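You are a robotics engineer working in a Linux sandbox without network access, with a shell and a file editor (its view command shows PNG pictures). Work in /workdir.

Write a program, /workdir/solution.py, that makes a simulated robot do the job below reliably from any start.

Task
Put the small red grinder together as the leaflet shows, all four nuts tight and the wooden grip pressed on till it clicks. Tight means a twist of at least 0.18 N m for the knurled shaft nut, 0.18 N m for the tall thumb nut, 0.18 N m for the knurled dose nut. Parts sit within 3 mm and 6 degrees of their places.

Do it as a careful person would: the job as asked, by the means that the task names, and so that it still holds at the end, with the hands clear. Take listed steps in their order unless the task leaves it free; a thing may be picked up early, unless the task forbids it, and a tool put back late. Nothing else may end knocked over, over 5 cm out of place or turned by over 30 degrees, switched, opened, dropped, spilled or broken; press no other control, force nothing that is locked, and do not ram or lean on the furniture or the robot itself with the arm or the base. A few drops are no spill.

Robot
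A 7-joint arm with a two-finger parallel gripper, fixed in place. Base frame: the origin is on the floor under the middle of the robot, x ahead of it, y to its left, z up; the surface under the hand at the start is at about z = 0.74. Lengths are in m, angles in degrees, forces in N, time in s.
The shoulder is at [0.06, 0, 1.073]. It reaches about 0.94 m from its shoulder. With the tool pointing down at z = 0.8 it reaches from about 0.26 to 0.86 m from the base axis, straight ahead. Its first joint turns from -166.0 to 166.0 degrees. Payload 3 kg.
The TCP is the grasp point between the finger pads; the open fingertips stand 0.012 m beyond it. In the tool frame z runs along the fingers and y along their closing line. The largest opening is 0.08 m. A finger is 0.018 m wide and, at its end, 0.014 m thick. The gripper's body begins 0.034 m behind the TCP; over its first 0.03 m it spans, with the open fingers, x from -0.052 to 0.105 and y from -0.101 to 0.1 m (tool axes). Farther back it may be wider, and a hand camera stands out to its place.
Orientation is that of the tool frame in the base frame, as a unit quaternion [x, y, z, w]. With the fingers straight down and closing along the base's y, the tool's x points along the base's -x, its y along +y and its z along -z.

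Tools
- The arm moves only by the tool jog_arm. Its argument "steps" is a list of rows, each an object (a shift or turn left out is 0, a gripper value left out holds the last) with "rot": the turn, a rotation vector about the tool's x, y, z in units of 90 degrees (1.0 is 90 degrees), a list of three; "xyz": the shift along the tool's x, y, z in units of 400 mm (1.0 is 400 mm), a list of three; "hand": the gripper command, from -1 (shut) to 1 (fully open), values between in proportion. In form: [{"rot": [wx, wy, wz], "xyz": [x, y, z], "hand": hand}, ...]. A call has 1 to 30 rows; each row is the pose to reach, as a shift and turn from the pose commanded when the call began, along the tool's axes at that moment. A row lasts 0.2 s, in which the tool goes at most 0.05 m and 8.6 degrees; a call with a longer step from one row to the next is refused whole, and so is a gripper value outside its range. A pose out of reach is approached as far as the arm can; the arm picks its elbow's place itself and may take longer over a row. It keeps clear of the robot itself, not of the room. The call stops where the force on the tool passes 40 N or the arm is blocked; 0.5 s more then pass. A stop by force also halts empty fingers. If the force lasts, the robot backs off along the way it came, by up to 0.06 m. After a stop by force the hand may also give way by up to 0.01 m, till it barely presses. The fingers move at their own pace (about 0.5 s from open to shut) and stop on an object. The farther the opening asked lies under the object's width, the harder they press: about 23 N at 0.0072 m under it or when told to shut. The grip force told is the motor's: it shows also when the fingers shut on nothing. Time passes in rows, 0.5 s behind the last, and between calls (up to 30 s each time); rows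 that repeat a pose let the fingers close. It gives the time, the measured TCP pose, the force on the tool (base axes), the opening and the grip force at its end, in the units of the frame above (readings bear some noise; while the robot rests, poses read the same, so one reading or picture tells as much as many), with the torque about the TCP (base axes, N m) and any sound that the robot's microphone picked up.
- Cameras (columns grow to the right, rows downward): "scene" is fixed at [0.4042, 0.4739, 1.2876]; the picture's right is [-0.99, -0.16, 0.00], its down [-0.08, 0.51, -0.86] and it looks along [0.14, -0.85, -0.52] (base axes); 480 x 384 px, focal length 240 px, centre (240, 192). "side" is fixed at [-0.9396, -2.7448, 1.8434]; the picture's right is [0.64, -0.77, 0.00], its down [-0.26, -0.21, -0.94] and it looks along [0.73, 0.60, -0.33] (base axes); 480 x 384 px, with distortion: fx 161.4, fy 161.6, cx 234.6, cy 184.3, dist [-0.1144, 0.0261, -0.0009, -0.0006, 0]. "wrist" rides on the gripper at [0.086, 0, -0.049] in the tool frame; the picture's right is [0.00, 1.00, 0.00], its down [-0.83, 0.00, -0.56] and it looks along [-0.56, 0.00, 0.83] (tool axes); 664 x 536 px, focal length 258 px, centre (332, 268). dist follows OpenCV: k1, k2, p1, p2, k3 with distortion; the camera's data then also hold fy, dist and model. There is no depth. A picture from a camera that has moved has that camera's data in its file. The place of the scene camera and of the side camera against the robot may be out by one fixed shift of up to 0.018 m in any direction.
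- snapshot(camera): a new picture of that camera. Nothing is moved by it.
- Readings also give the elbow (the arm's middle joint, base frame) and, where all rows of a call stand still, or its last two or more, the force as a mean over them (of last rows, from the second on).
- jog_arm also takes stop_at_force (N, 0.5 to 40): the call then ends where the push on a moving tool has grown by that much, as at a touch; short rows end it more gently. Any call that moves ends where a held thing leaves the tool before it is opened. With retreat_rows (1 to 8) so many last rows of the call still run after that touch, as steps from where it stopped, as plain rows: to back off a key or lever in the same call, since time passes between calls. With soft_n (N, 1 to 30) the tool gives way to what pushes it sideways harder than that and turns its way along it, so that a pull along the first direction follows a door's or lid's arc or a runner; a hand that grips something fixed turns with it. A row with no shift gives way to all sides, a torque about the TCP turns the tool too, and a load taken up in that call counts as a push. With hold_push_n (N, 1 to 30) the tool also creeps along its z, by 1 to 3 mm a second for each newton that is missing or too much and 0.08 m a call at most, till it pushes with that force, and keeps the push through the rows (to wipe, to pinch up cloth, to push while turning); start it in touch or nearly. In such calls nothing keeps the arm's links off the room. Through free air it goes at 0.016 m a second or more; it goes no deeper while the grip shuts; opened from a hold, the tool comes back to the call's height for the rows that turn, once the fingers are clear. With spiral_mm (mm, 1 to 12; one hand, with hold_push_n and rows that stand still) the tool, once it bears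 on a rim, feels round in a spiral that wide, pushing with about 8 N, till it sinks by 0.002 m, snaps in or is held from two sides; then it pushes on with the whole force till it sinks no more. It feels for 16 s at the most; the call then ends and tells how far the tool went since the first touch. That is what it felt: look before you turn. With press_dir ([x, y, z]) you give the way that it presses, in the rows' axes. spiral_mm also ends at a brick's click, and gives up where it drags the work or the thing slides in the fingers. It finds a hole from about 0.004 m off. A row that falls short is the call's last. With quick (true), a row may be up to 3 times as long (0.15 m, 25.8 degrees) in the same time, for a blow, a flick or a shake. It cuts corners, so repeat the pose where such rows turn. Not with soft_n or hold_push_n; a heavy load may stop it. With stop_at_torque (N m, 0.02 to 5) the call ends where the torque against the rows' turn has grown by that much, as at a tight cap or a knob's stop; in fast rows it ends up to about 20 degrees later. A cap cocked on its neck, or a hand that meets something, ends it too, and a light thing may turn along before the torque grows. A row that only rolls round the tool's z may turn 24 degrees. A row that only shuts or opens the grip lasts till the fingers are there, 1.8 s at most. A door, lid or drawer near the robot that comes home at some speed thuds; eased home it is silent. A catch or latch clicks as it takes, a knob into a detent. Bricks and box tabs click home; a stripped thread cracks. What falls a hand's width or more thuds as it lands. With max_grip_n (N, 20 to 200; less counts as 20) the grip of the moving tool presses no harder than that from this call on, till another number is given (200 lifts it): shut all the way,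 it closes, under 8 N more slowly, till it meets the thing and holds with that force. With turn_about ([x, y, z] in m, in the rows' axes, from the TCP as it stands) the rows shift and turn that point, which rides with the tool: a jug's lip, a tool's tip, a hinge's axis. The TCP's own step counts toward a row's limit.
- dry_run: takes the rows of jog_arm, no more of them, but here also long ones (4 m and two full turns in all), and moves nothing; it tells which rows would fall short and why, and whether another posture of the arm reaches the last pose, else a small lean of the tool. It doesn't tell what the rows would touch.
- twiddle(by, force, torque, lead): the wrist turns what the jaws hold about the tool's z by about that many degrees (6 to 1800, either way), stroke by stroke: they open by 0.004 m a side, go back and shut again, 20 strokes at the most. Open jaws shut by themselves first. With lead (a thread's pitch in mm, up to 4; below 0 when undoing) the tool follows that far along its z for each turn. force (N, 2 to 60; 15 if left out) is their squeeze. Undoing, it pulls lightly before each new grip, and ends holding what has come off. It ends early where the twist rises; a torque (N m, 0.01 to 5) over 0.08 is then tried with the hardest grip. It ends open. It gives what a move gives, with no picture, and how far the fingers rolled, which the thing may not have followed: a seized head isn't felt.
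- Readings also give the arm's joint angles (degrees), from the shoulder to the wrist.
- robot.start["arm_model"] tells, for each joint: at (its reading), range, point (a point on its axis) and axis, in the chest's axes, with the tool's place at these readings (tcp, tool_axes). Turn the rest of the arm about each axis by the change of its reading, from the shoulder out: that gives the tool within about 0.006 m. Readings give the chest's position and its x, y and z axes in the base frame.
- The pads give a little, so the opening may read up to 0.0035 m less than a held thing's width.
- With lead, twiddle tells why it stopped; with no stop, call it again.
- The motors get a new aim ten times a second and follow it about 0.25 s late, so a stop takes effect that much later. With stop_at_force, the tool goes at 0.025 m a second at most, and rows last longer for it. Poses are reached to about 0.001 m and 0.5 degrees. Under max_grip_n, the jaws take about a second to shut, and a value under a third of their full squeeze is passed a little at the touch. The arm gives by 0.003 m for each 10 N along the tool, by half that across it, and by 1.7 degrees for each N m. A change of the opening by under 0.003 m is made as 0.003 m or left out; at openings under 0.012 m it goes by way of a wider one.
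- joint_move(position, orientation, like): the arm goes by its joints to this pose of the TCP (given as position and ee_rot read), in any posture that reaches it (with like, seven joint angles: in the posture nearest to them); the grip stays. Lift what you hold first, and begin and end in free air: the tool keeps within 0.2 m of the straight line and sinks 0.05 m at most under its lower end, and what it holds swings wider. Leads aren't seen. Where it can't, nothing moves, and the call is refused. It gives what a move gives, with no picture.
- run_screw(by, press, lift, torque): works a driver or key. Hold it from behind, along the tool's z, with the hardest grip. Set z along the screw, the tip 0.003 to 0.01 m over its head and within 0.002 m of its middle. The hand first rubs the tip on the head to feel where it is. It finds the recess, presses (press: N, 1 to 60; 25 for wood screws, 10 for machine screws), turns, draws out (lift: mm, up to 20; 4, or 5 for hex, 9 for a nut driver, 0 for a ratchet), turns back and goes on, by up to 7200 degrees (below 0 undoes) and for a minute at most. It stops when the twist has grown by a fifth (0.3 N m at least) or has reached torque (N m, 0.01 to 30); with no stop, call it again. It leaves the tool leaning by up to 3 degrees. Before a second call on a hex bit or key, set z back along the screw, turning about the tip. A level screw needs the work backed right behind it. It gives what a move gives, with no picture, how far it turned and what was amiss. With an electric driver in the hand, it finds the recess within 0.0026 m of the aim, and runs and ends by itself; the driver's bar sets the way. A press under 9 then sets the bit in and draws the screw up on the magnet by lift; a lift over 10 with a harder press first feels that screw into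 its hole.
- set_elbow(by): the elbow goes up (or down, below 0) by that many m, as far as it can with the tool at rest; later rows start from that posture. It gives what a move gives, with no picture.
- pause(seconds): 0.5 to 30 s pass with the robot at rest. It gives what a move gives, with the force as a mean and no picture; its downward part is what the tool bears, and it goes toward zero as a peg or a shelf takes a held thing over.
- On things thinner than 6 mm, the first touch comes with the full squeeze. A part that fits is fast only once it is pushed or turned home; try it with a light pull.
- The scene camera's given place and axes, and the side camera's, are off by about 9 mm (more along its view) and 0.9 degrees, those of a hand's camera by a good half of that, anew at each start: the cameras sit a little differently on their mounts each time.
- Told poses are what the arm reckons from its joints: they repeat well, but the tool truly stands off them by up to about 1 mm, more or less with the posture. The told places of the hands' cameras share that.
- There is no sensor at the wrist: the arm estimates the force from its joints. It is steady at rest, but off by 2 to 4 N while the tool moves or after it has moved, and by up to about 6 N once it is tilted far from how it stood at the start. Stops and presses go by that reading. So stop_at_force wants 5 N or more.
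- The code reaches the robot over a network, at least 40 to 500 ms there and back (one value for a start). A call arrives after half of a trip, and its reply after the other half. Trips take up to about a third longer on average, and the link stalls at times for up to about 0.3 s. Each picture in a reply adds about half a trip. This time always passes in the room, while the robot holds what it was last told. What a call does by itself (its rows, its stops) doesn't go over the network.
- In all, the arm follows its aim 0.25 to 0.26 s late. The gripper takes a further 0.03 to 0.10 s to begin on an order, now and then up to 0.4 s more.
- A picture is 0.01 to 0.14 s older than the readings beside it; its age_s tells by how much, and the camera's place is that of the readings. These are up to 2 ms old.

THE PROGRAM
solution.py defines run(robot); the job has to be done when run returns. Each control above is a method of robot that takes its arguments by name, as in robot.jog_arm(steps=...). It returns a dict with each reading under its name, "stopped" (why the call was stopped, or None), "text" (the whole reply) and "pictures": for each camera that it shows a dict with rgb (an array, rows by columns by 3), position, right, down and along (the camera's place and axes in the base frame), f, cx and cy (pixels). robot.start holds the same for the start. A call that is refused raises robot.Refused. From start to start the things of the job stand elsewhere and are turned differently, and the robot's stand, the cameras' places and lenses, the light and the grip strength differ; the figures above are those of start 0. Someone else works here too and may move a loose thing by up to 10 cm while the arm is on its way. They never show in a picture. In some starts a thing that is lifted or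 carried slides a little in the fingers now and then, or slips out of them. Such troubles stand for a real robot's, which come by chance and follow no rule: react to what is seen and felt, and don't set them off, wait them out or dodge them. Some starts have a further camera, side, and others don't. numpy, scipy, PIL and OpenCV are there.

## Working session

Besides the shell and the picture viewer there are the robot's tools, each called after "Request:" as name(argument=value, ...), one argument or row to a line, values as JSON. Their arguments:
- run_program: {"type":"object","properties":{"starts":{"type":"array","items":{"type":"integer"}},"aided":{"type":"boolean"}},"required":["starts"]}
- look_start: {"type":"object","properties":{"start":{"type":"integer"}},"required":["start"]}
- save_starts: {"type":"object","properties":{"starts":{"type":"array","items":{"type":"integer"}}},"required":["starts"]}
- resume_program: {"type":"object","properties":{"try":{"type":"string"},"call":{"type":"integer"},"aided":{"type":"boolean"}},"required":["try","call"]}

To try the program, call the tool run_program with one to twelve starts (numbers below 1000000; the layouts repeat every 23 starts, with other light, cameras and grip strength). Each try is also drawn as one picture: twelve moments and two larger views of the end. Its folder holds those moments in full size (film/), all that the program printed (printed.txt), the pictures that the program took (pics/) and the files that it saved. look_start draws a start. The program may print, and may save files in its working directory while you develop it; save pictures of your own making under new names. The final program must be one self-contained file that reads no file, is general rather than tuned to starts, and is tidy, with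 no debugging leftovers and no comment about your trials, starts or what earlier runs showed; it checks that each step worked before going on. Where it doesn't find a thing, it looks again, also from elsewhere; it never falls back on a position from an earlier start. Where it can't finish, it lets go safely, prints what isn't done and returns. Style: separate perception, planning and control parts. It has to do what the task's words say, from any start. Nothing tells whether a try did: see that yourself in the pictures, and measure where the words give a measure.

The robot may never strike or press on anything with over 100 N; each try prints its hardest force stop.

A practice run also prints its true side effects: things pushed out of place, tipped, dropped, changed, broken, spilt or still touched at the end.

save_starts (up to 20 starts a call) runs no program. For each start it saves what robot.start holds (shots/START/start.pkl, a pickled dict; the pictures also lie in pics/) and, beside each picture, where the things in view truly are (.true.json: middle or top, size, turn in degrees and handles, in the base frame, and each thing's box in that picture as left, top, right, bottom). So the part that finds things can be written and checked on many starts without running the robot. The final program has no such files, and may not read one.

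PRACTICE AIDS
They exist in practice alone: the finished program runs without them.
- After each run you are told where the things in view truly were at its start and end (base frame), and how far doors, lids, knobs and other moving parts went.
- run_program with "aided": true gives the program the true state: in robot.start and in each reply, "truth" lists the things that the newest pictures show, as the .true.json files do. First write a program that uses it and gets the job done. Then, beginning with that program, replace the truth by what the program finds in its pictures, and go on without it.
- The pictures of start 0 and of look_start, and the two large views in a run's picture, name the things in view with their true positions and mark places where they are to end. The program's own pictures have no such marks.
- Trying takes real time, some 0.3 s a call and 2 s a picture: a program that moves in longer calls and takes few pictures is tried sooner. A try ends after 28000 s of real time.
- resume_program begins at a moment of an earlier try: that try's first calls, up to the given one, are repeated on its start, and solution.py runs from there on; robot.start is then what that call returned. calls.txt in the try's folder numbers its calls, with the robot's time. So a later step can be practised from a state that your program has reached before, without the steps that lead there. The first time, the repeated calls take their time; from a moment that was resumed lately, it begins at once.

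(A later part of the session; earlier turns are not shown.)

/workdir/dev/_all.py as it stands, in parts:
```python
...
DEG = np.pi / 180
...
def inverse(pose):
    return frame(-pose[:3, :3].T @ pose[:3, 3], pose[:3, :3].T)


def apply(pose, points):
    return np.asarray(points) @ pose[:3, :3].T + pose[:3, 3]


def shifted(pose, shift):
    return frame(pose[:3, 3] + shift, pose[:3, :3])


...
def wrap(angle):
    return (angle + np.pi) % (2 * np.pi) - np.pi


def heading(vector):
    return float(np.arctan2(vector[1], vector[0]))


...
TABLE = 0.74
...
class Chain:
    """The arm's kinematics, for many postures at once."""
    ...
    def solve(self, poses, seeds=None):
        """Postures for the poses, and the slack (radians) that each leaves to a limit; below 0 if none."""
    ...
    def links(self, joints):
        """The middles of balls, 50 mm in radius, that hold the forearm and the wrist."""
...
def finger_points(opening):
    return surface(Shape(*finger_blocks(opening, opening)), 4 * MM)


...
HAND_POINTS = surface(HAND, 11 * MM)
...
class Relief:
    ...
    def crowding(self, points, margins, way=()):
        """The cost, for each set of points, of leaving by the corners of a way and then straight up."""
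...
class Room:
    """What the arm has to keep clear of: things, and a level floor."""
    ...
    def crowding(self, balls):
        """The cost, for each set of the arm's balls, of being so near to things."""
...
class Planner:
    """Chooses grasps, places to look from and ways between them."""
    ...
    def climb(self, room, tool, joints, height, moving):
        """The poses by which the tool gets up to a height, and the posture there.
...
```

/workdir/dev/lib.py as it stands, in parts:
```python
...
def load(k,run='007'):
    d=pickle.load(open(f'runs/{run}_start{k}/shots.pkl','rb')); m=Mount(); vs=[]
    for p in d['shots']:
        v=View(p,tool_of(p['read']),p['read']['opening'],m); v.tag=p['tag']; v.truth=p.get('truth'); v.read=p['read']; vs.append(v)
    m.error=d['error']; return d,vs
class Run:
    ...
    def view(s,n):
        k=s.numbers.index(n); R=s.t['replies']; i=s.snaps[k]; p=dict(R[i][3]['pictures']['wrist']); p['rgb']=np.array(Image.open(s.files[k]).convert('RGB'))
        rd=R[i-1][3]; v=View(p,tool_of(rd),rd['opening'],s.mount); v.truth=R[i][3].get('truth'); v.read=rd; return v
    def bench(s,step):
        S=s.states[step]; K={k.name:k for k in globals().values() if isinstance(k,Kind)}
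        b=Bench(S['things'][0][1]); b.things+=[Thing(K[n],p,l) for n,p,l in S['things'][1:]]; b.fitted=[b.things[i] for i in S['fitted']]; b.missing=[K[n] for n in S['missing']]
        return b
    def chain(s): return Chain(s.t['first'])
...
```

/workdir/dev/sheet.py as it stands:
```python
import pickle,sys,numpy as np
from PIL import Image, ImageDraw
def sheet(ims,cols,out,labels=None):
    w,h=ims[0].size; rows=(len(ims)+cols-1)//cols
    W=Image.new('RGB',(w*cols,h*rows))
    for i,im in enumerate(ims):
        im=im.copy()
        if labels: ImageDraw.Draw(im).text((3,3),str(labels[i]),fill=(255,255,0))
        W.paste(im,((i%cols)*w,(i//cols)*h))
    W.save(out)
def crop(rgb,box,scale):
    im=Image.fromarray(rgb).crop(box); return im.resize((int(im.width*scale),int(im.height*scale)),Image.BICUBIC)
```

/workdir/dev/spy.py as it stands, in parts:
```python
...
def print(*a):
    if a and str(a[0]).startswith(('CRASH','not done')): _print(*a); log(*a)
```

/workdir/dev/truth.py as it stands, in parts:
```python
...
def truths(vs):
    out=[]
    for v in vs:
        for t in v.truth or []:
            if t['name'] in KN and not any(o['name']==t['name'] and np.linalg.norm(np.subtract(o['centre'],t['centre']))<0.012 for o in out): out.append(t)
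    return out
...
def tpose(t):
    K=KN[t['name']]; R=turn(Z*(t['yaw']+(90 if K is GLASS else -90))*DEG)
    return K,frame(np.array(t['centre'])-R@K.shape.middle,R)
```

```bash
cd /workdir && cat dev/spy.py dev/build.py dev/lib.py dev/lg.sh dev/ed.py dev/truth.py
```

```text
# ---- development harness (never part of the final file) ----
import pickle,time,traceback,sys as _sys
np.set_printoptions(precision=1,suppress=True,linewidth=200)
LOG=[]; REPLIES=[]; STATES={}; F=None
def log(*a):
    LOG.append(' '.join(map(str,a)))
def B(p): return apply(inverse(F.bench.body.pose),p)*1000 if F.bench else np.array(p)*1000
def lean_of(T): return np.degrees(np.arccos(np.clip(abs(T[2,2]),0,1)))
_SKIP=('time','position','ee_rot','force','ft_torque','opening','grasp_force','joint angles','elbow','chest position','chest axes',"joints allow a turn about the tool's z of",'mean force','stops so far','truth')
class Spy:
    def __init__(s,r,n=0): s.r=r; s.start=r.start; s.Refused=r.Refused; s.n=n; s.truth=None
    def __getattr__(s,name):
        def f(**kw):
            s.n+=1
            try: rep=getattr(s.r,name)(**kw)
            except s.r.Refused as e: log(f'  #{s.n} {name} REFUSED {e}'); REPLIES.append((s.n,name,kw,str(e))); raise
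            keep={k:v for k,v in rep.items() if k!='pictures'}
            keep['pictures']={c:{k:v for k,v in p.items() if k!='rgb'} for c,p in (rep.get('pictures') or {}).items()}
            REPLIES.append((s.n,name,kw,keep))
            if name=='snapshot':
                s.truth=rep.get('truth'); log(f'  #{s.n} snap')
            elif name!='pause':
                T=frame(rep['position'],Rotation.from_quat(rep['ee_rot']).as_matrix())
                extra=[x[:150] for x in rep['text'].split('\n') if x.split(':')[0] not in _SKIP]
                args={k:(len(v) if k=='steps' else round(v,2) if isinstance(v,float) else v) for k,v in kw.items() if k not in ('press_dir','position','orientation','like')}
                hand=kw.get('steps',[{}])[0].get('hand')
                log(f"  #{s.n} {name[:4]}{list(args.values())}{'' if hand is None else ' h%.0f'%((hand+1)*40)} t{rep['time']:.0f} {B(T[:3,3])} l{lean_of(T):.0f} F{np.array(rep['force'])} o{rep['opening']*1000:.1f} g{rep['grasp_force']:.0f} q{np.round(rep['joint angles']).astype(int)}",*extra)
            return rep
        return f
def _wrap(owner,name,before=None,after=None):
    orig=owner[name] if isinstance(owner,dict) else getattr(owner,name)
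    def f(*a,**k):
        note=before(*a,**k) if before else None
        t=time.process_time(); r=orig(*a,**k)
        if after: after(r,note,time.process_time()-t,*a,**k)
        return r
    if isinstance(owner,dict): owner[name]=f
    else: setattr(owner,name,f)
def _diff(a,b,R=np.eye(3)): return f"d{R.T@(b[:3,3]-a[:3,3])*1000} r{R.T@turn_vector(b@inverse(a))/DEG}"
def _acc(a):
    T=a.thing.pose@a.grasp; return f"c{a.cost:.1f} lean{lean_of(T):.0f} w{a.width*1000:.0f} o{a.opening*1000:.0f}{'B' if a.open_way else ''}{'S' if a.held_way else ''} at{B(a.thing.middle)} q{np.degrees(a.joints).round().astype(int)}"
def _truth(kind,p):
    names={'spring':'coil spring','shaft nut':'knurled shaft nut','thumb nut':'tall thumb nut','sweeper':'doser sweeper','dose nut':'knurled dose nut','wooden grip':'wooden lever grip','small lid':'small doser lid','hopper':'amber hopper','large lid':'large hopper lid'}
    c=[t for t in F.arm.robot.truth or [] if t['name']==names.get(kind.name,kind.name)]
    if not c: return ''
    t=min(c,key=lambda t:np.linalg.norm(t['centre']-p))
    if np.linalg.norm(t['centre']-p)>0.06: return ''
    return f"TRUTH off{B(t['centre'])-B(p)} tilt{t.get('tilt')} yaw{t['yaw']-90-heading(F.bench.body.pose[:3,0])/DEG:.0f}"
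_lk=[0]
_wrap(globals(),'likeness',None,lambda r,n,t,*a,**k:_lk.__setitem__(0,r))
_ms=[0]
_wrap(globals(),'mean_support',None,lambda r,n,t,*a,**k:_ms.append(r))
def _mid(L,v): return apply(v.tool@L.pose,L.shape.middle[2]*Z)
_wrap(Load,'__init__',None,lambda r,n,t,L,kind,pose,v:log(f" grip {kind.name} s{mean_support(L.shape,L.pose,[v.from_tool()]):.2f} n{len(L.imprint.edges[0])} o{v.opening*1000:.1f}",_diff(pose,L.pose),_truth(kind,_mid(L,v))))
_wrap(Load,'track',lambda L,v:L.pose,lambda r,n,t,L,v:log(f" track s{r:.2f}",'SLID '+_diff(n,L.pose) if n is not L.pose else '',_truth(L.kind,_mid(L,v))))
def _trav(r,n,t,f,goal,joints):
    q=f.arm.joints; c=f.room.crowding(f.arm.chain.links(np.array([q,joints])))
    if c[0]>c[1]+1 or abs(q-joints).max()>45*DEG: log(' posture',np.degrees(q).round().astype(int),'planned',np.degrees(joints).round().astype(int),'crowding',c)
_wrap(Worker,'travel',None,_trav)
_wrap(Bench,'calibrate',None,lambda r,n,t,b,v:log(f" calib s{r:.2f} n{len(v)} body",b.body.pose[:3,3]*1000,heading(b.body.pose[:3,0])/DEG,'mount',v[0].mount.error[:3,3]*1000,turn_vector(v[0].mount.error)/DEG))
_wrap(Bench,'search',lambda b,*a:list(b.things),lambda r,n,t,b,v,least,about=None:log(f" search {least} {t:.0f}s found",[f"{x.kind.name}{B(x.middle).round().astype(int)}" for x in b.things if x not in n],'missing',[k.name for k in b.missing]))
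_wrap(Bench,'confirm',lambda b,th,v:th.pose,lambda r,n,t,b,th,v:log(f" confirm {th.kind.name} {r} s{_lk[0]:.2f} n{len(v)}",_diff(n,th.pose),_truth(th.kind,apply(th.pose,th.shape.middle[2]*Z))) if r is not None and (len(v)>2 or not r or _lk[0]<.45 or apart(n,th.pose)[0]>3*MM) else None)
_wrap(Bench,'sighted_body',None,lambda r,n,t,b,*a:log(" body",_diff(b.body.pose,r,r[:3,:3])) if apart(b.body.pose,r)[0]>1.2*MM else None)
_wrap(Bench,'inspect',lambda b,p,*a:(p.pose,len(_ms)),lambda r,n,t,b,p,v,rise:log(f" inspect {p.kind.name} s{max(_ms[n[1]:]):.2f}",_diff(n[0],p.pose,b.body.pose[:3,:3]),_truth(p.kind,apply(p.pose,p.shape.middle[2]*Z))))
_wrap(Planner,'transfer',None,lambda r,n,t,*a:log(f" plan {t:.0f}s",r[0] and f"{r[0].pick.thing.kind.name} {'direct' if r[1] else 'ASIDE'} {r[0].cost:.1f} [{_acc(r[0].pick)}] -> [{_acc(r[0].place)}]"))
def _pack(t): return t.kind.name,t.pose,t.loose
def _state():
    b=F.bench; return dict(n=F.arm.robot.n,things=[_pack(t) for t in b.things],fitted=[b.things.index(t) for t in b.fitted],missing=[k.name for k in b.missing],aim=F.arm.aim,mount=(F.arm.mount.samples[-9:],F.arm.mount.told,F.arm.mount.error),first=FIRST)
def _step(f,step):
    i=STEPS.index(step); STATES[i]=_state(); log(f"== step {i} {step.kind.name} (call {F.arm.robot.n})"); _save()
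    if i>=globals().get('STOP',99): raise SystemExit
_wrap(Fitter,'fit',_step)
_init=Setback.__init__
_sb=[0]
def _setback(s,*a):
    log(' SETBACK',*a); _init(s,*a); _sb[0]+=1
    if _sb[0]>globals().get('MAXSB',10) or F.arm.robot.n>1500: log('ABORT'); raise SystemExit
Setback.__init__=_setback
def _save():
    open('log.txt','w').write('\n'.join(LOG)+'\n'); pickle.dump(dict(replies=REPLIES,states=STATES,first=FIRST),open('trace.pkl','wb'))
def _restore(F,S):
    K={k.name:k for k in globals().values() if isinstance(k,Kind)}
    b=F.bench=Bench(S['things'][0][1]); b.surveyed=True; b.things+=[Thing(K[n],p,l) for n,p,l in S['things'][1:]]; b.fitted=[b.things[i] for i in S['fitted']]; b.missing=[K[n] for n in S['missing']]
    F.arm.aim=S['aim']; F.arm.mount.samples,F.arm.mount.told,F.arm.mount.error=S['mount']
def run(robot):
    global F,FIRST
    S=globals().get('RESUME'); spy=Spy(robot,S['n'] if S else 0)
    FIRST=S['first'] if S else {k:v for k,v in robot.start.items() if k!='pictures'}
    try:
        if S:
            spy.start=FIRST; F=Fitter(spy); _restore(F,S); spy.pause(seconds=0.5); F.arm.reading=REPLIES[-1][3]
            if 'experiment' in globals(): experiment(F)
            else:
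                F.explore=lambda:None; F.fetch_early=lambda:True; fit0=F.fit; F.fit=lambda step:fit0(step) if STEPS.index(step)>=S['step'] else True
                F.assemble()
        else:
            F=Fitter(spy); F.assemble()
    except SystemExit: pass
    except Exception: log(traceback.format_exc()); print('CRASH',traceback.format_exc()[-200:])
    try: STATES['end']=_state()
    except Exception: pass
    log('hardest',[r[3].get('stops so far') for r in REPLIES if isinstance(r[3],dict) and 'stops so far' in r[3]][-1:]); _save()

_print=print
def print(*a):
    if a and str(a[0]).startswith(('CRASH','not done')): _print(*a); log(*a)
"""build.py [spy] [stop=N] [resume=RUN:STEP] [extra.py]"""
import sys,glob,pickle,base64
src=''.join(open(f).read() for f in sorted(glob.glob('src/*.py')))
for a in sys.argv[1:]:
    if a=='spy': src+='\n\n'+open('dev/spy.py').read()
    elif a.startswith('stop='): src+=f'\nSTOP={a[5:]}\n'
    elif a.startswith('resume='):
        run,step=a[7:].split(':'); S=pickle.load(open(f'runs/{run}/trace.pkl','rb'))['states'][step if step=='end' else int(step)]; S['step']=99 if step=='end' else int(step)
        src+=f'\nimport base64\nRESUME=pickle.loads(base64.b64decode({base64.b64encode(pickle.dumps(S))!r}))\n'; print('resume call',S['n'])
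    else: src+='\n\n'+open(a).read()
compile(src,'solution.py','exec')
open('solution.py','w').write(src); print(len(src.splitlines()),'lines')
import sys,glob,pickle,time,json,os
sys.path[:0]=['dev']
_src=''.join(open(f).read() for f in sorted(glob.glob('src/*.py')))
open('dev/_all.py','w').write(_src)
from _all import *
from sheet import *
np.set_printoptions(precision=3,suppress=True,linewidth=160)
def tool_of(r): return frame(r['position'],Rotation.from_quat(r['ee_rot']).as_matrix())
def draw(view,items,scale=2,box=None):
    box=box or (0,0,664,536); im=np.array(crop(view.rgb,box,scale))
    for sh,T,*lab in items:
        _,px,_=visible_outline(view,sh,T)
        for u,v in (px-box[:2]+.5)*scale-.5: cv2.circle(im,(int(round(u)),int(round(v))),1 if scale>1.9 else 0,(0,255,0),-1)
        if lab and len(px): cv2.putText(im,str(lab[0]),tuple(((px.min(0)-box[:2])*scale).astype(int)),0,0.45,(255,255,0),1)
    return Image.fromarray(im)
def load(k,run='007'):
    d=pickle.load(open(f'runs/{run}_start{k}/shots.pkl','rb')); m=Mount(); vs=[]
    for p in d['shots']:
        v=View(p,tool_of(p['read']),p['read']['opening'],m); v.tag=p['tag']; v.truth=p.get('truth'); v.read=p['read']; vs.append(v)
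    m.error=d['error']; return d,vs
class Run:
    def __init__(s,run):
        s.run=run; s.t=pickle.load(open(f'runs/{run}/trace.pkl','rb')); s.states=s.t['states']
        st=s.states[min(k for k in s.states if k!='end')] if len(s.states)>1 else s.states['end']
        s.mount=Mount(); s.mount.samples,s.mount.told,s.mount.error=st['mount']; s.body=st['things'][0][1]
        R=s.t['replies']; s.snaps=[i for i,r in enumerate(R) if r[1]=='snapshot']; s.files=sorted(glob.glob(f'runs/{run}/pics/*_wrist.png'),key=lambda f:int(os.path.basename(f).split('_')[0]))[-len(s.snaps):]
        s.numbers=[R[i][0] for i in s.snaps]
    def view(s,n):
        k=s.numbers.index(n); R=s.t['replies']; i=s.snaps[k]; p=dict(R[i][3]['pictures']['wrist']); p['rgb']=np.array(Image.open(s.files[k]).convert('RGB'))
        rd=R[i-1][3]; v=View(p,tool_of(rd),rd['opening'],s.mount); v.truth=R[i][3].get('truth'); v.read=rd; return v
    def bench(s,step):
        S=s.states[step]; K={k.name:k for k in globals().values() if isinstance(k,Kind)}
        b=Bench(S['things'][0][1]); b.things+=[Thing(K[n],p,l) for n,p,l in S['things'][1:]]; b.fitted=[b.things[i] for i in S['fitted']]; b.missing=[K[n] for n in S['missing']]
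        return b
    def chain(s): return Chain(s.t['first'])
def around(v,p,half=45):
    u=v.project(np.array([p]))[0].astype(int); return (u[0]-half,u[1]-half,u[0]+half,u[1]+half)
#!/bin/bash
# lg.sh RUN [from [to [v]]]
f=/workdir/runs/$1/log.txt; a=${2:--1}; b=${3:-99}
awk -v a=$a -v b=$b -v v="$4" 'BEGIN{s=-1} /^== step/{s=$3} s>=a && s<=b { if (v=="v" || $0 !~ /^  #/ || $0 ~ /stopped|REFUSED|twid|sound|spiral|click/) print }' $f | grep -v ' snap$' | sed -e 's/  */ /g' -e 's/\[ /[/g' -e 's/ \]/]/g' -e 's/: the force on the tool changed by as much.*/ (force)/' -e 's/jog_//' | cut -c1-${W:-260}
def sub(f,a,b):
    f='/workdir/'+(f if '/' in f else 'src/'+f+'.py'); s=open(f).read(); assert s.count(a)==1,(f,a[:60],s.count(a)); open(f,'w').write(s.replace(a,b))
def cut(f,a,z,b):
    """replace from a up to (not including) z; z=None: to the end"""
    f='/workdir/'+(f if '/' in f else 'src/'+f+'.py'); s=open(f).read(); assert s.count(a)==1,(f,a[:60],s.count(a)); i=s.index(a); j=len(s) if z is None else s.index(z,i+1); open(f,'w').write(s[:i]+b+s[j:])
from lib import *
def truths(vs):
    out=[]
    for v in vs:
        for t in v.truth or []:
            if t['name'] in KN and not any(o['name']==t['name'] and np.linalg.norm(np.subtract(o['centre'],t['centre']))<0.012 for o in out): out.append(t)
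    return out
KN={'burr carrier':CARRIER,'burr ring':RING,'coil spring':SPRING,'burr housing':HOUSING,'amber hopper':HOPPER,'finger guard':GUARD,'large hopper lid':LARGE_LID,'doser star':STAR,'dose plate':PLATE,'doser sweeper':SWEEPER,'doser glass':GLASS,'small doser lid':SMALL_LID,'grounds tray':TRAY,'knurled shaft nut':SHAFT_NUT,'tall thumb nut':THUMB_NUT,'knurled dose nut':DOSE_NUT,'wooden lever grip':GRIP}
def tpose(t):
    K=KN[t['name']]; R=turn(Z*(t['yaw']+(90 if K is GLASS else -90))*DEG)
    return K,frame(np.array(t['centre'])-R@K.shape.middle,R)
```

```bash
cd /workdir && W=230 dev/lg.sh 014_start2 18 18 v | head -90
```

```text
== step 18 grounds tray (call 782)
 #783 [12] t2069 [146.9 237.7 145.] l12 F[-1.9 -0.5 1.3] o28.4 g0 q[48 1 -21 147 3 44 -176]
 #786 [24] t2076 [206.3 206.3 166.7] l24 F[-1.2 -1.8 -0.1] o28.4 g0 q[49 -6 -18 150 -7 60 -4]
 plan 0s grounds tray direct 6.6 [c2.3 lean5 w2 o16 at[222.5 204.6 5.4] q[4 16 12 168 4 0 -131]] -> [c4.4 lean5 w2 o16S at[176. 0. 24.] q[83 16 -9 164 0 -3 30]]
 #789 [1] h15 t2080 [206.4 206. 166.6] l24 F[-1.6 -1.7 1.] o15.5 g0 q[49 -6 -18 150 -7 60 -4]
 #790 [19] t2084 [264.7 251.1 52.7] l4 F[-0.8 -0.9 0.] o15.5 g0 q[49 6 -23 168 37 10 -154]
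 confirm grounds tray True s0.92 n3 d[1.7 -1.2 1.5] r[0.3 -0.5 -0.1] TRUTH off[-0.1 2.6 1.7] tilt0 yaw-82
 #793 [1] t2087 [265. 251.6 44.8] l5 F[-1.3 -0.9 1.2] o15.5 g0 q[44 9 -17 167 48 10 -163]
 #794 [10, 6.0] t2090 [264.5 251.5 17.6] l5 F[-1.2 -1. 0.6] o15.5 g0 q[37 16 -7 162 66 7 -178] stopped in row 10 (force)
 SETBACK something is in the way to the grounds tray
 #795 [1] h15 t2091 [264.6 251.4 17.5] l5 F[-1.5 -1.1 0.6] o15.5 g0 q[37 16 -7 162 66 7 -178]
 #796 [9, 12] t2093 [264.9 250.7 52.3] l5 F[-1.6 -0.1 0.] o15.5 g0 q[45 6 -19 168 42 10 -158]
 #797 [13] t2097 [147.1 237.2 145.6] l12 F[-1.5 -1.2 0.7] o15.5 g0 q[48 1 -21 147 2 44 -176]
 #800 [24] t2104 [206.6 206.8 166.] l24 F[-1.9 -0.1 1.3] o15.5 g0 q[42 -6 -12 150 -6 59 -6]
 plan 0s grounds tray direct 6.2 [c1.5 lean1 w2 o16 at[222.6 204.7 6.3] q[37 19 0 161 0 -1 75]] -> [c4.8 lean0 w2 o16S at[176. 0. 24.] q[72 15 0 162 0 4 27]]
 #803 [1] h15 t2106 [206.6 206.9 165.9] l24 F[-1.9 -0.1 1.3] o15.5 g0 q[42 -6 -12 150 -6 59 -6]
 #804 [16] t2110 [180.8 158.8 53.6] l1 F[-1.1 -1.3 0.1] o15.5 g0 q[46 10 -6 163 9 6 69]
 confirm grounds tray True s0.92 n3 d[0. -0.2 0.1] r[0.2 -0.3 0.3] TRUTH off[-0.4 -0.2 1.3] tilt0 yaw-82
 #807 [1] t2113 [180.1 161.1 44.2] l0 F[-2.7 -1.4 0.] o15.5 g0 q[43 12 -3 162 11 5 67]
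 #808 [10, 6.0] t2116 [179.3 160.7 17.1] l1 F[-1.4 -0.9 1.] o15.5 g0 q[41 19 -1 161 11 0 66] stopped in row 10 (force)
 #809 [1] h0 t2117 [179.3 160.7 17.2] l1 F[-1.4 -1. 1.3] o2.3 g36 q[41 19 -1 161 11 0 66]
 grip grounds tray s0.68 n271 o2.3 d[-0.2 -0.3 -0.4] r[0.3 0. -0.] TRUTH off[0.2 -0.7 0.6] tilt0 yaw-82
 #812 [7, 12] t2121 [179.5 160.4 42.2] l1 F[-1.7 -0.8 -0.4] o2.3 g36 q[45 13 -5 162 10 5 67]
 #813 [17] t2125 [266. -49.3 221.5] l0 F[-0.9 0.3 0.] o2.3 g36 q[76 -34 1 169 1 45 31]
 #814 [30, 8] t2132 [265.7 -50. 73.6] l0 F[-1. -2.1 -0.2] o2.3 g36 q[74 1 3 171 0 8 32]
 #815 [4, 8] t2133 [265.9 -49. 54.3] l0 F[-1.4 -1.4 -0.1] o2.3 g36 q[77 6 0 170 5 4 28]
 track s0.67 SLID d[-3.6 0.1 1.] r[-0.4 -0.1 0.] TRUTH off[4.9 -0.2 1.] tilt1 yaw0
 #818 [30, 12] t2142 [266.6 -48.4 200.5] l0 F[-1.6 -0.8 -1.1] o2.3 g36 q[76 -30 0 170 1 40 31]
 #819 [7, 12] t2144 [265.7 -48.9 234.2] l0 F[-1.5 -1.2 -0.3] o2.3 g36 q[76 -35 0 168 1 48 31]
 #820 [4] t2146 [269.9 -48.8 234.7] l0 F[-1.1 -1.8 0.2] o2.3 g36 q[76 -36 1 168 1 48 32]
 #821 [30, 8] t2152 [268.9 -49.3 84.6] l0 F[-1.8 -1.1 0.2] o2.3 g35 q[74 -3 3 172 0 11 32]
 #822 [6, 8] t2154 [269.7 -49.2 54.8] l0 F[-1.2 -0.6 0.7] o2.3 g36 q[74 6 2 170 -4 4 35]
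 track s0.79 TRUTH off[4.3 -0.7 1.] tilt0 yaw0
 #825 [1] t2157 [269.5 -47.7 48.7] l0 F[-1.5 -0.6 -0.1] o2.3 g36 q[74 7 1 170 -5 3 35]
 #826 [7, 6.0] t2159 [269.1 -48.3 36.5] l0 F[-1.5 -1.2 0.2] o2.3 g36 q[77 11 0 169 -1 0 33]
 #827 [25, 6.0] t2165 [219.1 -47.5 36.9] l0 F[-0.7 -1.7 0.4] o2.3 g36 q[72 14 0 162 -2 4 29]
 #828 [2, 6.0] t2166 [219.6 -48. 33.7] l0 F[-0.7 -1.6 0.5] o2.3 g36 q[72 14 0 162 -2 4 29]
 #829 [1] h16 t2167 [219.2 -48. 32.9] l0 F[-0.9 -0.7 1.2] o16.2 g0 q[72 14 0 162 -2 4 29]
 #830 [8, 12] t2169 [219.1 -48.1 63.6] l0 F[-0.7 -0.8 0.5] o16.2 g0 q[71 7 1 164 -1 9 28]
 #831 [14] t2173 [213.2 -74.4 163.1] l12 F[-1.1 -0.5 0.5] o16.2 g0 q[64 -11 14 160 -16 34 111]
 #834 [20] t2179 [218.5 31.4 177.8] l0 F[-1.6 -0.9 1.1] o16.2 g0 q[64 -23 -6 169 -4 34 -18]
 inspect grounds tray s0.74 d[3.6 0.8 -1.8] r[0.2 0.1 -0.6] TRUTH off[0.6 0.2 1.8] tilt0 yaw0
 #837 [15] t2185 [111.3 140.5 229.8] l24 F[-1.6 -1.4 0.9] o16.2 g0 q[68 -7 -34 140 18 60 -136]
 #838 [2] t2186 [111.5 140.8 168.7] l24 F[-2.1 -0.8 1.6] o16.2 g0 q[68 2 -33 142 25 54 -144]
 inspect grounds tray s0.72 d[4.3 0.6 -0.6] r[0.6 -0. -1.1] TRUTH off[-0. 0.5 0.6] tilt0 yaw0
 SETBACK the grounds tray does not sit right
 #841 [20] t2193 [172.6 0.4 233.1] l24 F[-1.2 -0.3 0.7] o16.2 g0 q[74 -8 -12 140 0 71 3]
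 #844 [15] t2199 [217.7 -73.4 162.] l12 F[-1.6 -1.4 0.4] o16.2 g0 q[73 -11 5 160 -19 34 114]
 body d[0.1 1.1 0.6] r[0.1 0.1 -0.]
 inspect grounds tray s0.76 d[-0.5 -0.5 -0.5] r[-0.5 1.4 0.8] TRUTH off[0.2 0.9 1.1] tilt0 yaw0
 plan 0s grounds tray direct 6.2 [c1.8 lean6 w2 o16 at[180. 0.2 22.9] q[87 16 -11 165 3 -6 29]] -> [c4.4 lean5 w2 o16S at[176. 0. 24.] q[83 16 -9 164 0 -3 30]]
 #847 [1] h15 t2202 [217.6 -73.4 162.2] l12 F[-1.4 -1.4 0.3] o16.2 g0 q[74 -11 5 160 -19 34 114]
 #848 [16] t2206 [220.1 -48.7 70.5] l7 F[-1.1 -0.4 0.5] o16.2 g0 q[70 6 -5 165 -36 3 57]
 confirm grounds tray True s0.96 n3 d[-0.1 -0.4 0.2] r[0.1 0.8 -0.7] TRUTH off[0.8 0.4 0.8] tilt0 yaw0
 #851 [1] t2208 [219.7 -48.2 61.5] l5 F[-0.5 -1.8 1.4] o16.2 g0 q[72 8 -5 165 -27 3 50]
 #852 [10, 6.0] t2211 [219.7 -48. 33.2] l5 F[-0.9 -0.6 1.9] o16.2 g0 q[80 16 -14 163 -32 -3 54]
 #853 [1] h0 t2212 [219.8 -48. 33.4] l5 F[-0.7 -0.7 1.8] o2.3 g36 q[80 16 -14 163 -32 -3 54]
 grip grounds tray s0.56 n254 o2.3 d[-0.5 0.3 -0.8] r[-0.4 -0.4 0.2] TRUTH off[1. 0.4 -0.1] tilt1 yaw-1
 #856 [7, 12] t2216 [220.8 -48.2 55.8] l5 F[-1.2 -2. -3.3] o2.3 g36 q[71 10 -4 164 -27 2 50]
 #857 [30, 12] t2223 [220. -48.3 205.2] l5 F[-1.3 -1.9 0.1] o2.6 g36 q[71 -24 2 166 -2 34 31]
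 #858 [10, 12] t2226 [220.5 -47.5 253.7] l5 F[-1.7 -0.3 -0.6] o2.3 g36 q[71 -32 2 163 -2 44 30]
 #859 [5] t2227 [266.4 -47.8 252.6] l5 F[-2.4 -0.3 0.9] o2.3 g36 q[73 -41 5 169 0 48 32]
 #860 [30, 8] t2234 [266.2 -48.9 104.2] l5 F[-0.7 -1.6 0.2] o2.3 g36 q[87 -8 -15 173 -23 12 49]
 #861 [10, 8] t2236 [266.9 -48.1 90.] l5 F[-2.1 -2.2 0.9] o2.3 g36 q[85 -4 -14 173 -26 8 51] stopped in row 5 (force)
 #862 [8, 8] t2237 [267.4 -48.3 89.1] l5 F[-1.2 -0.5 0.9] o2.3 g36 q[84 -4 -14 173 -27 7 52] stopped in row 2 (force)
 SETBACK the arm was stopped on its way
 #863 [30, 12] t2244 [266.5 -48.6 238.] l5 F[-0.7 -1. -0.4] o2.3 g36 q[90 -40 -15 170 -18 46 45]
 #864 [17, 12] t2248 [266.7 -48.4 322.6] l5 F[-1.6 -0.5 0.2] o2.3 g36 q[91 -48 -13 161 -14 63 44]
 #865 [17] t2252 [79.6 272.7 322.5] l4 F[-2.3 -0.7 -0.3] o2.3 g36 q[106 -42 -71 129 -37 71 -82]
 #866 set_[0.07] t2254 [79. 272.3 322.1] l5 F[-2.2 -0.7 -0.2] o2.3 g36 q[72 -15 -46 131 -7 61 -104]
 #867 [30, 8] t2261 [79.5 272.8 174.6] l5 F[-1.3 -2.2 -0.4] o2.3 g36 q[72 5 -47 140 13 39 -121]
 #868 [27, 8] t2267 [79.3 273.3 44.2] l5 F[-1.1 -2.7 3.3] o2.3 g36 q[60 28 -31 136 44 27 -144]
 SETBACK the arm was stopped on its way
 #869 [16] t2271 [56.3 443.5 169.1] l0 F[-2.2 -1.5 0.] o2.3 g36 q[64 31 -57 119 35 48 -73]
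 #870 set_[0.03] t2272 [56.5 443.7 169.3] l0 F[-1.3 -0.6 1.] o2.3 g36 q[45 21 -35 121 18 43 -62]
 #871 [30, 5] t2279 [56.4 443.4 110.1] l0 F[-1.5 -0.5 0.1] o2.3 g36 q[41 28 -30 121 23 36 -66]
 #872 [30, 5] t2286 [56.2 443.7 51.8] l0 F[-0.7 0.9 2.7] o2.3 g36 q[36 35 -25 119 28 31 -69]
 #873 [18, 5] t2290 [56.4 444.5 19.] l0 F[-2.5 -1.2 2.1] o2.3 g36 q[34 39 -22 118 30 28 -70] stopped in row 18 (force)
 #874 [3, 5] t2291 [55.8 443.7 19.2] l0 F[-1.2 -1.6 1.9] o2.3 g36 q[34 39 -22 118 30 28 -70] stopped in row 3 (force)
 #875 [1] h16 t2292 [56.3 443.9 18.5] l0 F[-1.4 -1.3 0.2] o16.2 g0 q[34 40 -22 117 29 29 -69]
 #876 [29, 12] t2299 [55.6 444.2 131.7] l0 F[-1.5 -0.5 0.] o16.2 g0 q[39 25 -30 120 19 39 -62]
 #877 [4] t2301 [136.9 436. 208.8] l1 F[-0.9 -0.3 0.6] o16.2 g0 q[45 4 -39 134 4 43 -38]
 #880 [18] t2306 [19.1 513.5 208.3] l0 F[-1.1 -0.4 -0.5] o16.2 g0 q[25 26 -20 103 12 52 -161]
 #883 [30] t2315 [10.5 392.9 207.8] l1 F[-1.4 -1.1 1.] o16.2 g0 q[68 27 -56 116 29 53 43]
 #884 [5] t2316 [11.4 372.7 208.8] l0 F[-0.3 -1. -0.1] o16.2 g0 q[77 29 -63 118 33 53 76]
 #885 set_[0.03] t2318 [11.4 372.2 208.9] l0 F[-1.8 0.1 1.2] o16.2 g0 q[52 17 -35 119 13 48 89]
 search 0.5 0s found ['grounds tray[9 481 7]'] missing []
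 #888 [6] t2322 [15.8 429.3 159.6] l0 F[-2. -0.3 0.6] o16.2 g0 q[38 25 -26 114 15 44 42]
 #891 [18] t2328 [50.7 512.2 159.9] l0 F[-1.2 -0.2 -0.1] o16.2 g0 q[12 25 -8 111 4 44 -78]
 plan 0s grounds tray direct 4.4 [c0.0 lean6 w2 o16 at[9.2 480.9 7.9] q[5 36 5 122 8 18 -58]] -> [c4.4 lean5 w2 o16S at[176. 0. 24.] q[83 16 -9 164 0 -3 30]]
```

```bash
cd /workdir && cat > dev/t.py <<'E'
from truth import *
for k in range(12):
    d,vs=load(k); F=pickle.load(open(f'dev/found{k}.pkl','rb'))
    if k==0: print(type(F), F[:2] if isinstance(F,list) else list(F)[:5])
    T=truths(vs)
    things=F if isinstance(F,list) else F['things']
    out=[]
    for t in T:
        if t['name'] in('burr carrier','doser star','doser sweeper'):
            K,P=tpose(t)
            for e in things:
                if e[0]==K.name:
                    p=[x for x in e if isinstance(x,np.ndarray)][0]; m=360/K.folds
                    out.append((K.name,round(((heading(P[:3,0])-heading(p[:3,0]))/DEG+m/2)%m-m/2)))
    b=d['body']; sh=np.array(Chain(d['start']).shoulder) if 'start' in d else 0
    print(k,out,'shoulder in body',apply(inverse(b),sh)*1000)
E
python3 dev/t.py 2>&1 | cut -c1-300
```

```text
<class 'list'> [('grinder body', array([[-0.705, -0.709,  0.   ,  0.526],
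       [ 0.709, -0.705,  0.   , -0.287],
       [ 0.   ,  0.   ,  1.   ,  0.74 ],
       [ 0.   ,  0.   ,  0.   ,  1.   ]])), ('easel', array([[-0.686, -0.727,  0.   ,  0.447],
       [ 0.727, -0.686,  0.   , -0.68 ],
       [ 0.   ,  0.   ,  1.   ,  0.74 ],
       [ 0.   ,  0.   ,  0.   ,  1.   ]]))]
0 [('burr carrier', 29), ('doser star', 1), ('sweeper', 0)] shoulder in body [532.085 128.578 333.   ]
1 [('burr carrier', 31), ('doser star', 0), ('sweeper', 0)] shoulder in body [632.914  14.913 333.   ]
2 [('burr carrier', 31), ('doser star', 0), ('sweeper', 0)] shoulder in body [531.876 113.565 332.9  ]
3 [('burr carrier', 29), ('doser star', 0), ('sweeper', 0)] shoulder in body [564.819 169.267 333.1  ]
4 [('burr carrier', 30), ('doser star', 1), ('sweeper', 0)] shoulder in body [582.4    64.003 333.   ]
5 [('burr carrier', 30), ('doser star', 1), ('sweeper', 1)] shoulder in body [582.142  66.409 333.   ]
6 [('burr carrier', 29), ('doser star', 0), ('sweeper', 0)] shoulder in body [664.843  20.631 333.   ]
7 [('burr carrier', 31), ('doser star', 0), ('sweeper', 0)] shoulder in body [564.017 124.061 332.9  ]
8 [('burr carrier', 31), ('doser star', 0), ('sweeper', 0)] shoulder in body [582.717  61.763 333.   ]
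9 [('burr carrier', 31), ('doser star', 0), ('sweeper', 0)] shoulder in body [412.462 272.941 333.1  ]
10 [('burr carrier', 30), ('doser star', 1), ('sweeper', 0)] shoulder in body [633.314 -83.873 332.9  ]
11 [('burr carrier', 30), ('doser star', 0), ('sweeper', 0)] shoulder in body [582.778  62.449 332.9  ]
```

```bash
cd /workdir && W=200 dev/lg.sh 014_start2 18 18 v | tail -32; grep -h 'track' runs/014_start*/log.txt | sed -e 's/  */ /g' | awk '{ if ($0 ~ /SLID/ || $2 < "s0.60") print }' | cut -c1-160
```

```text
 #891 [18] t2328 [50.7 512.2 159.9] l0 F[-1.2 -0.2 -0.1] o16.2 g0 q[12 25 -8 111 4 44 -78]
 plan 0s grounds tray direct 4.4 [c0.0 lean6 w2 o16 at[9.2 480.9 7.9] q[5 36 5 122 8 18 -58]] -> [c4.4 lean5 w2 o16S at[176. 0. 24.] q[83 16 -9 164 0 -3 30]]
 #894 [1] h15 t2330 [50.7 512.1 159.6] l0 F[-1.2 -0.3 0.2] o16.2 g0 q[12 25 -8 111 4 44 -78]
 #895 [4] t2332 [60.9 444.1 134.7] l7 F[-1. -1.4 0.6] o16.2 g0 q[15 20 -6 125 14 32 -61]
 #896 [16, 8] t2336 [61.4 444.7 54.8] l6 F[-0.7 -0.9 1.] o16.2 g0 q[14 30 -4 124 18 23 -66]
 confirm grounds tray True s1.03 n3 d[0.7 1.4 -0.3] r[-0.9 0.6 0.1] TRUTH off[0.3 -1. 0.8] tilt0 yaw15
 #899 [1] t2338 [57.6 444. 47.1] l5 F[-1.3 -1.5 1.3] o16.2 g0 q[16 32 -6 122 17 24 -63]
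 #900 [11, 6.0] t2342 [57.5 444.2 17.9] l5 F[-1.2 -0.3 1.1] o16.2 g0 q[15 36 -4 120 17 21 -64] stopped in row 11 (force)
 #901 [1] h0 t2343 [57.5 444.4 18.] l5 F[-1.4 -0.4 1.1] o2.3 g36 q[15 36 -5 120 17 21 -64]
 grip grounds tray s0.70 n263 o2.3 d[-0.1 -0.6 -0.4] r[0.2 -0.3 -0.] TRUTH off[0.6 -1.7 0.3] tilt0 yaw15
 #904 [7, 12] t2346 [57.3 443.9 42.6] l5 F[-1.2 -1.4 -1.3] o2.3 g36 q[16 33 -5 122 16 24 -63]
 #905 [27] t2353 [265.7 -50. 302.1] l5 F[-0.9 -1. 0.1] o2.3 g36 q[52 -49 25 163 20 60 16]
 #906 set_[0.02] t2354 [265.2 -49.9 302.4] l5 F[-1.6 -1.6 -0.5] o2.3 g36 q[63 -46 14 164 10 58 24]
 #907 [30, 8] t2361 [265.5 -49.8 153.8] l5 F[-0.7 -1.1 -0.6] o2.3 g36 q[58 -23 26 174 17 24 22]
 #908 [20, 8] t2367 [266.2 -49. 54.3] l5 F[-1.4 -1.1 1.3] o2.3 g36 q[-28 -19 126 164 79 12 -23]
 posture [152 19 -54 164 79 12 -23] planned [83 16 -9 164 0 -3 30] crowding [0. 0.]
 track s0.74 SLID d[-0.2 -0.2 0.5] r[-0.5 -0. 0.2] TRUTH off[0.6 -1.3 1.5] tilt1 yaw0
 body d[0.1 1.1 -0.7] r[0. 0. -0.]
 #911 [1] t2370 [267.1 -48.6 47.2] l5 F[-1.3 -1.1 0.9] o2.3 g36 q[-30 -21 129 162 85 12 -29]
 #912 [6, 6.0] t2371 [266.4 -48.6 37.6] l5 F[-1.8 -2. 5.9] o2.3 g36 q[-40 -22 138 161 88 10 -32]
 #913 [25, 6.0] t2377 [216.9 -48.6 34.2] l4 F[-2.2 -0.5 1.1] o2.3 g36 q[-48 -25 138 155 78 13 -28]
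 #914 [2, 6.0] t2378 [216.7 -48.6 31.7] l4 F[-1.6 -0.5 1.3] o2.3 g36 q[-48 -26 139 155 79 13 -29]
 #915 [1] h15 t2379 [216.7 -48.7 31.9] l4 F[-1.4 -0.4 2.2] o15.2 g0 q[-48 -26 139 155 78 13 -29]
 #916 [9, 12] t2382 [217.4 -48.4 64.2] l4 F[-2.2 -0.3 -1.] o15.2 g0 q[-37 -18 126 160 62 13 -16]
 SETBACK there is no free way
 SETBACK there is no free way
 SETBACK there is no free way
 SETBACK there is no free way
 SETBACK there is no free way
 SETBACK there is no free way
ABORT
hardest []
 track s0.63 SLID d[ 0.5 -0. 0.3] r[-0.1 0.2 -0. ] TRUTH off[-0.8 -0.6 -0.1] tilt0 yaw-358
 track s0.62 SLID d[-4.3 -0.1 4.2] r[ 0. -0. 0.] TRUTH off[3.8 3.7 3.8] tilt1 yaw29
 track s0.67 SLID d[-0.3 0.4 1.7] r[ 0. -1.2 -0. ] TRUTH off[-0.5 -0.8 -0.5] tilt2 yaw18
 track s0.47 
 track s0.69 SLID d[-0.2 0.4 0.4] r[-0.2 -0. 0. ] TRUTH off[ 0.8 0.6 -0.3] tilt0 yaw77
 track s0.71 SLID d[-0.3 0. 1. ] r[ 0.8 0. -0. ] TRUTH off[-0.1 0.2 -1.4] tilt1 yaw180
 track s0.67 SLID d[-3.6 0.1 1. ] r[-0.4 -0.1 0. ] TRUTH off[ 4.9 -0.2 1. ] tilt1 yaw0
 track s0.74 SLID d[-0.2 -0.2 0.5] r[-0.5 -0. 0.2] TRUTH off[ 0.6 -1.3 1.5] tilt1 yaw0
 track s0.34 TRUTH off[-1.2 0.1 -0.5] tilt0 yaw67
 track s0.27 TRUTH off[-0.3 1. 0. ] tilt0 yaw-8
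 track s0.68 SLID d[-0.5 -0.3 0.6] r[ 0.2 -0.1 -0. ] TRUTH off[ 0.1 1. -0.4] tilt1 yaw239
 track s0.67 SLID d[-0.7 0.2 1.2] r[-0.3 0.1 0. ] TRUTH off[-0.7 -0.4 -0.3] tilt1 yaw181
 track s0.57 TRUTH off[ 2. 0.4 -0.1] tilt0 yaw28
 track s0.60 SLID d[-3.1 0.1 0.3] r[-0. -3.4 0.9] TRUTH off[ 0.4 -0.5 -0.1] tilt4 yaw175
 track s0.62 SLID d[-1.9 -0.2 -0.2] r[ 0.3 -2.5 -0.6] TRUTH off[ 0.7 -0.9 -0.4] tilt3 yaw176
 track s0.59 SLID d[-2.3 0.1 -0.1] r[-0.2 -2.6 -0.3] TRUTH off[ 0.6 -0.1 -0.2] tilt3 yaw220
 track s0.81 SLID d[-0.2 -0. 0.2] r[ 0.1 0.1 -1.7] TRUTH off[ 0.6 -0.6 -0.2] tilt0 yaw182
 track s0.86 SLID d[-0.8 -0.2 0.1] r[ 0.2 -1.1 0.2] TRUTH off[ 0. 0.2 -0.3] tilt1 yaw180
 track s0.61 SLID d[-2.7 0.2 -0.3] r[-0.3 -3.2 0.1] TRUTH off[-0. 0.3 -0.3] tilt4 yaw-185
 track s0.62 SLID d[-2.9 0.1 -0.2] r[-0.1 -3.6 -0.1] TRUTH off[ 0.2 0.3 -0.1] tilt4 yaw-140
 track s0.60 SLID d[-1.1 -0.1 -0.5] r[ 0.1 -1.8 0.8] TRUTH off[ 0.2 1.1 -0.6] tilt2 yaw-185
 track s0.56 SLID d[-2.8 -0.3 -0.8] r[ 0.4 -4.6 -0.4] TRUTH off[ 0.5 0.8 -0.6] tilt5 yaw-185
```

```bash
cd /workdir && cat > dev/t.py <<'E'
from lib import *
r=Run('014_start2'); b=r.bench('end'); S=r.states['end']; ch=r.chain(); P=Planner(ch)
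rd=[x[3] for x in r.t['replies'] if isinstance(x[3],dict) and 'joint angles' in x[3]][-1]
q=np.radians(rd['joint angles']); q[:3]=wrap(q[0]+np.pi),-q[1],wrap(q[2]+np.pi)
room=Room(b.things); print(np.degrees(q), np.degrees(ch.low),np.degrees(ch.high))
moving=np.vstack([HAND_POINTS,finger_points(0.015)])
for h in (0.1,0.15,0.2,0.3,0.4,0.5):
    tool=S['aim']; rise=TABLE+h-tool[2,3]
    straight = np.array([shifted(tool, share * rise * Z) for share in np.linspace(0, 1, 2 + int(rise / 0.025))])
    po,sl=ch.solve(straight,q); 
    ri,first=P.climb(room,tool,q,TABLE+h,moving); print(h,len(ri),ri[-1][:3,3],np.degrees(first).round(),np.degrees(sl).round(),room.crowding(ch.links(first[None])))
E
python3 dev/t.py; grep -l 'SLID d\[-[123]\.[0-9].*tilt[2-5]' runs/014_start*/log.txt; grep -B12 'track s0.47' runs/014_start*/log.txt | grep -v '  #' | cut -c1-200;  grep -B14 'SLID d\[-[123]\.[0-9].*tilt[2-5]' runs/014_start*/log.txt | grep  ' grip ' | cut -c1-200
```

```text
[142.6  18.5 -54.4 159.8  61.7  13.3 -15.7] [-164.  -99. -164.    6. -164.  -33. -209.] [164.  99. 164. 174. 164. 179. 119.]
0.1 1 [0.169 0.337 0.822] [153.  15. -67. 162.  50.  13.  -6.] [ 21.  11. -57.] [0.]
0.15 1 [0.169 0.337 0.826] [157.  15. -71. 163.  50.  14.  -6.] [ 21.   7. -57. -57. -57.] [0.]
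0.2 1 [0.169 0.337 0.827] [159.  15. -73. 163.  50.  15.  -6.] [ 21.   5. -57. -57. -57. -57. -57.] [0.]
0.3 1 [0.169 0.337 0.828] [160.  15. -74. 163.  50.  15.  -7.] [ 21.   4. -57. -57. -57. -57. -57. -57. -57. -57. -57.] [0.]
0.4 1 [0.169 0.337 0.828] [160.  16. -74. 163.  50.  15.  -7.] [ 21.   4. -57. -57. -57. -57. -57. -57. -57. -57. -57. -57. -57. -57. -57.] [0.]
0.5 1 [0.169 0.337 0.829] [161.  16. -75. 163.  50.  15.  -7.] [ 21.   3. -57. -57. -57. -57. -57. -57. -57. -57. -57. -57. -57. -57. -57. -57. -57. -57.   0.] [0.]
runs/014_start4/log.txt
runs/014_start6/log.txt
runs/014_start1/log.txt- confirm wooden grip True s1.00 n3 d[-0.1  0.  -0.1] r[-0.   0.4 -0.2] 
runs/014_start1/log.txt- grip wooden grip s0.57 n82 o22.4 d[-0.1  0.5 -0.1] r[ 0. -0. -0.] 
runs/014_start1/log.txt: track s0.47  
```

```bash
cd /workdir && grep -B14 -A6 'SLID d\[-4.3' runs/014_start*/log.txt | cut -c1-220 | sed 's/  */ /g'; grep -B8  'track s0.34\|track s0.27' runs/014_start*/log.txt | cut -c1-220 | sed 's/  */ /g' | grep -v jog_
```

```text
runs/014_start1/log.txt- #196 jog_[1] h27 t544 [ 132.9 -447.9 141.5] l12 F[-0.4 0.4 -2.2] o27.4 g0 q[85 37 0 93 15 52 75]
runs/014_start1/log.txt- #197 jog_[19] t549 [ 130.9 -453.3 139.2] l0 F[-0.3 0.2 -0.9] o27.4 g0 q[ 73 39 18 92 -14 51 -35]
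runs/014_start1/log.txt- #198 jog_[16, 8] t553 [ 131.3 -453.6 59.5] l0 F[-0.2 1.1 -0.5] o27.4 g0 q[ 74 47 16 91 -17 44 -33]
runs/014_start1/log.txt- #200 snap
runs/014_start1/log.txt- confirm spring True s0.82 n3 d[ 0.1 0. -0. ] r[-0. 0. -0.] TRUTH off[ 0.1 1. -0.2] tilt0 yaw65
runs/014_start1/log.txt- #201 jog_[1] t556 [ 131.1 -453.6 51.2] l0 F[0.2 0.9 0.2] o27.4 g0 q[ 74 48 16 91 -17 44 -33]
runs/014_start1/log.txt- #202 jog_[9, 6.0] t558 [ 131.2 -453.8 26. ] l0 F[-0.5 1.1 -0.6] o27.4 g0 q[ 74 51 15 90 -18 42 -32]
runs/014_start1/log.txt- #203 jog_[1] h0 t560 [ 131.2 -453.6 25.8] l0 F[-0.7 0.8 -0.4] o12.6 g24 q[ 74 51 15 90 -18 42 -33]
runs/014_start1/log.txt- #205 snap
runs/014_start1/log.txt- grip spring s0.48 n66 o12.6 d[-0.2 0.3 -0.2] r[ 0. 0. -0.] TRUTH off[-0.1 1.2 -0.5] tilt0 yaw65
runs/014_start1/log.txt- #206 jog_[7, 12] t564 [ 131.2 -453.5 51. ] l0 F[-1.4 0.4 -1.2] o12.6 g24 q[ 75 48 15 91 -16 43 -34]
runs/014_start1/log.txt- #207 jog_[24] t569 [ 1.7 55. 251.4] l0 F[-0.3 1.2 -0.4] o12.6 g24 q[ 38 19 4 106 -1 56 -52]
runs/014_start1/log.txt- #208 jog_[1] t570 [ 0.2 54.4 226.5] l0 F[-0.9 0.3 -0.2] o12.6 g24 q[ 38 21 4 106 -2 53 -52]
runs/014_start1/log.txt- #210 snap
runs/014_start1/log.txt: track s0.62 SLID d[-4.3 -0.1 4.2] r[ 0. -0. 0.] TRUTH off[3.8 3.7 3.8] tilt1 yaw29
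runs/014_start1/log.txt- #211 jog_[5, 12] t574 [ 0.1 53.7 245.9] l0 F[-1. -0.4 -1.2] o12.6 g24 q[ 38 19 4 106 -2 55 -52]
runs/014_start1/log.txt- #212 jog_[5] t576 [ 3.6 57.3 246.5] l0 F[-0.9 0.8 -0.9] o12.6 g24 q[ 38 19 3 106 -1 55 -43]
runs/014_start1/log.txt- #213 jog_[1] t577 [ 3.5 57. 229.8] l0 F[-0.7 1. -0.1] o12.6 g24 q[ 41 20 0 107 0 53 -43]
runs/014_start1/log.txt- #215 snap
runs/014_start1/log.txt- track s0.72 TRUTH off[3.9 3.6 3.8] tilt0 yaw19
runs/014_start1/log.txt- body d[-0.5 -1.7 0.3] r[-0.1 -0.1 0. ]
runs/014_start3/log.txt- grip doser star s0.68 n440 o20.0 d[-0.3 -0.1 -0.1] r[-0.1 -0.2 -0.1] TRUTH off[-0.1 -0.4 -0.5] tilt0 yaw196
runs/014_start3/log.txt- #449 snap
runs/014_start3/log.txt: track s0.34 TRUTH off[-1.2 0.1 -0.5] tilt0 yaw67
runs/014_start3/log.txt- SETBACK the doser star has shifted in the fingers
runs/014_start3/log.txt- #455 snap
runs/014_start3/log.txt: track s0.27 TRUTH off[-0.3 1. 0. ] tilt0 yaw-8
```

```bash
cd /workdir && cat > dev/t.py <<'E'
from lib import *
ims=[]
for run,ns,box in (('014_start1',(205,210),(262,170,402,310)),('014_start2',(811,817),(132,60,532,460))):
    r=Run(run)
    for n in ns:
        v=r.view(n); ims.append(crop(v.rgb,box,420/(box[2]-box[0])))
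sheet([Image.fromarray(np.array(i)) for i in ims],2,'v/a.png')
E
python3 dev/t.py; cat dev/sheet.py
```

```text
import pickle,sys,numpy as np
from PIL import Image, ImageDraw
def sheet(ims,cols,out,labels=None):
    w,h=ims[0].size; rows=(len(ims)+cols-1)//cols
    W=Image.new('RGB',(w*cols,h*rows))
    for i,im in enumerate(ims):
        im=im.copy()
        if labels: ImageDraw.Draw(im).text((3,3),str(labels[i]),fill=(255,255,0))
        W.paste(im,((i%cols)*w,(i//cols)*h))
    W.save(out)
def crop(rgb,box,scale):
    im=Image.fromarray(rgb).crop(box); return im.resize((int(im.width*scale),int(im.height*scale)),Image.BICUBIC)
```

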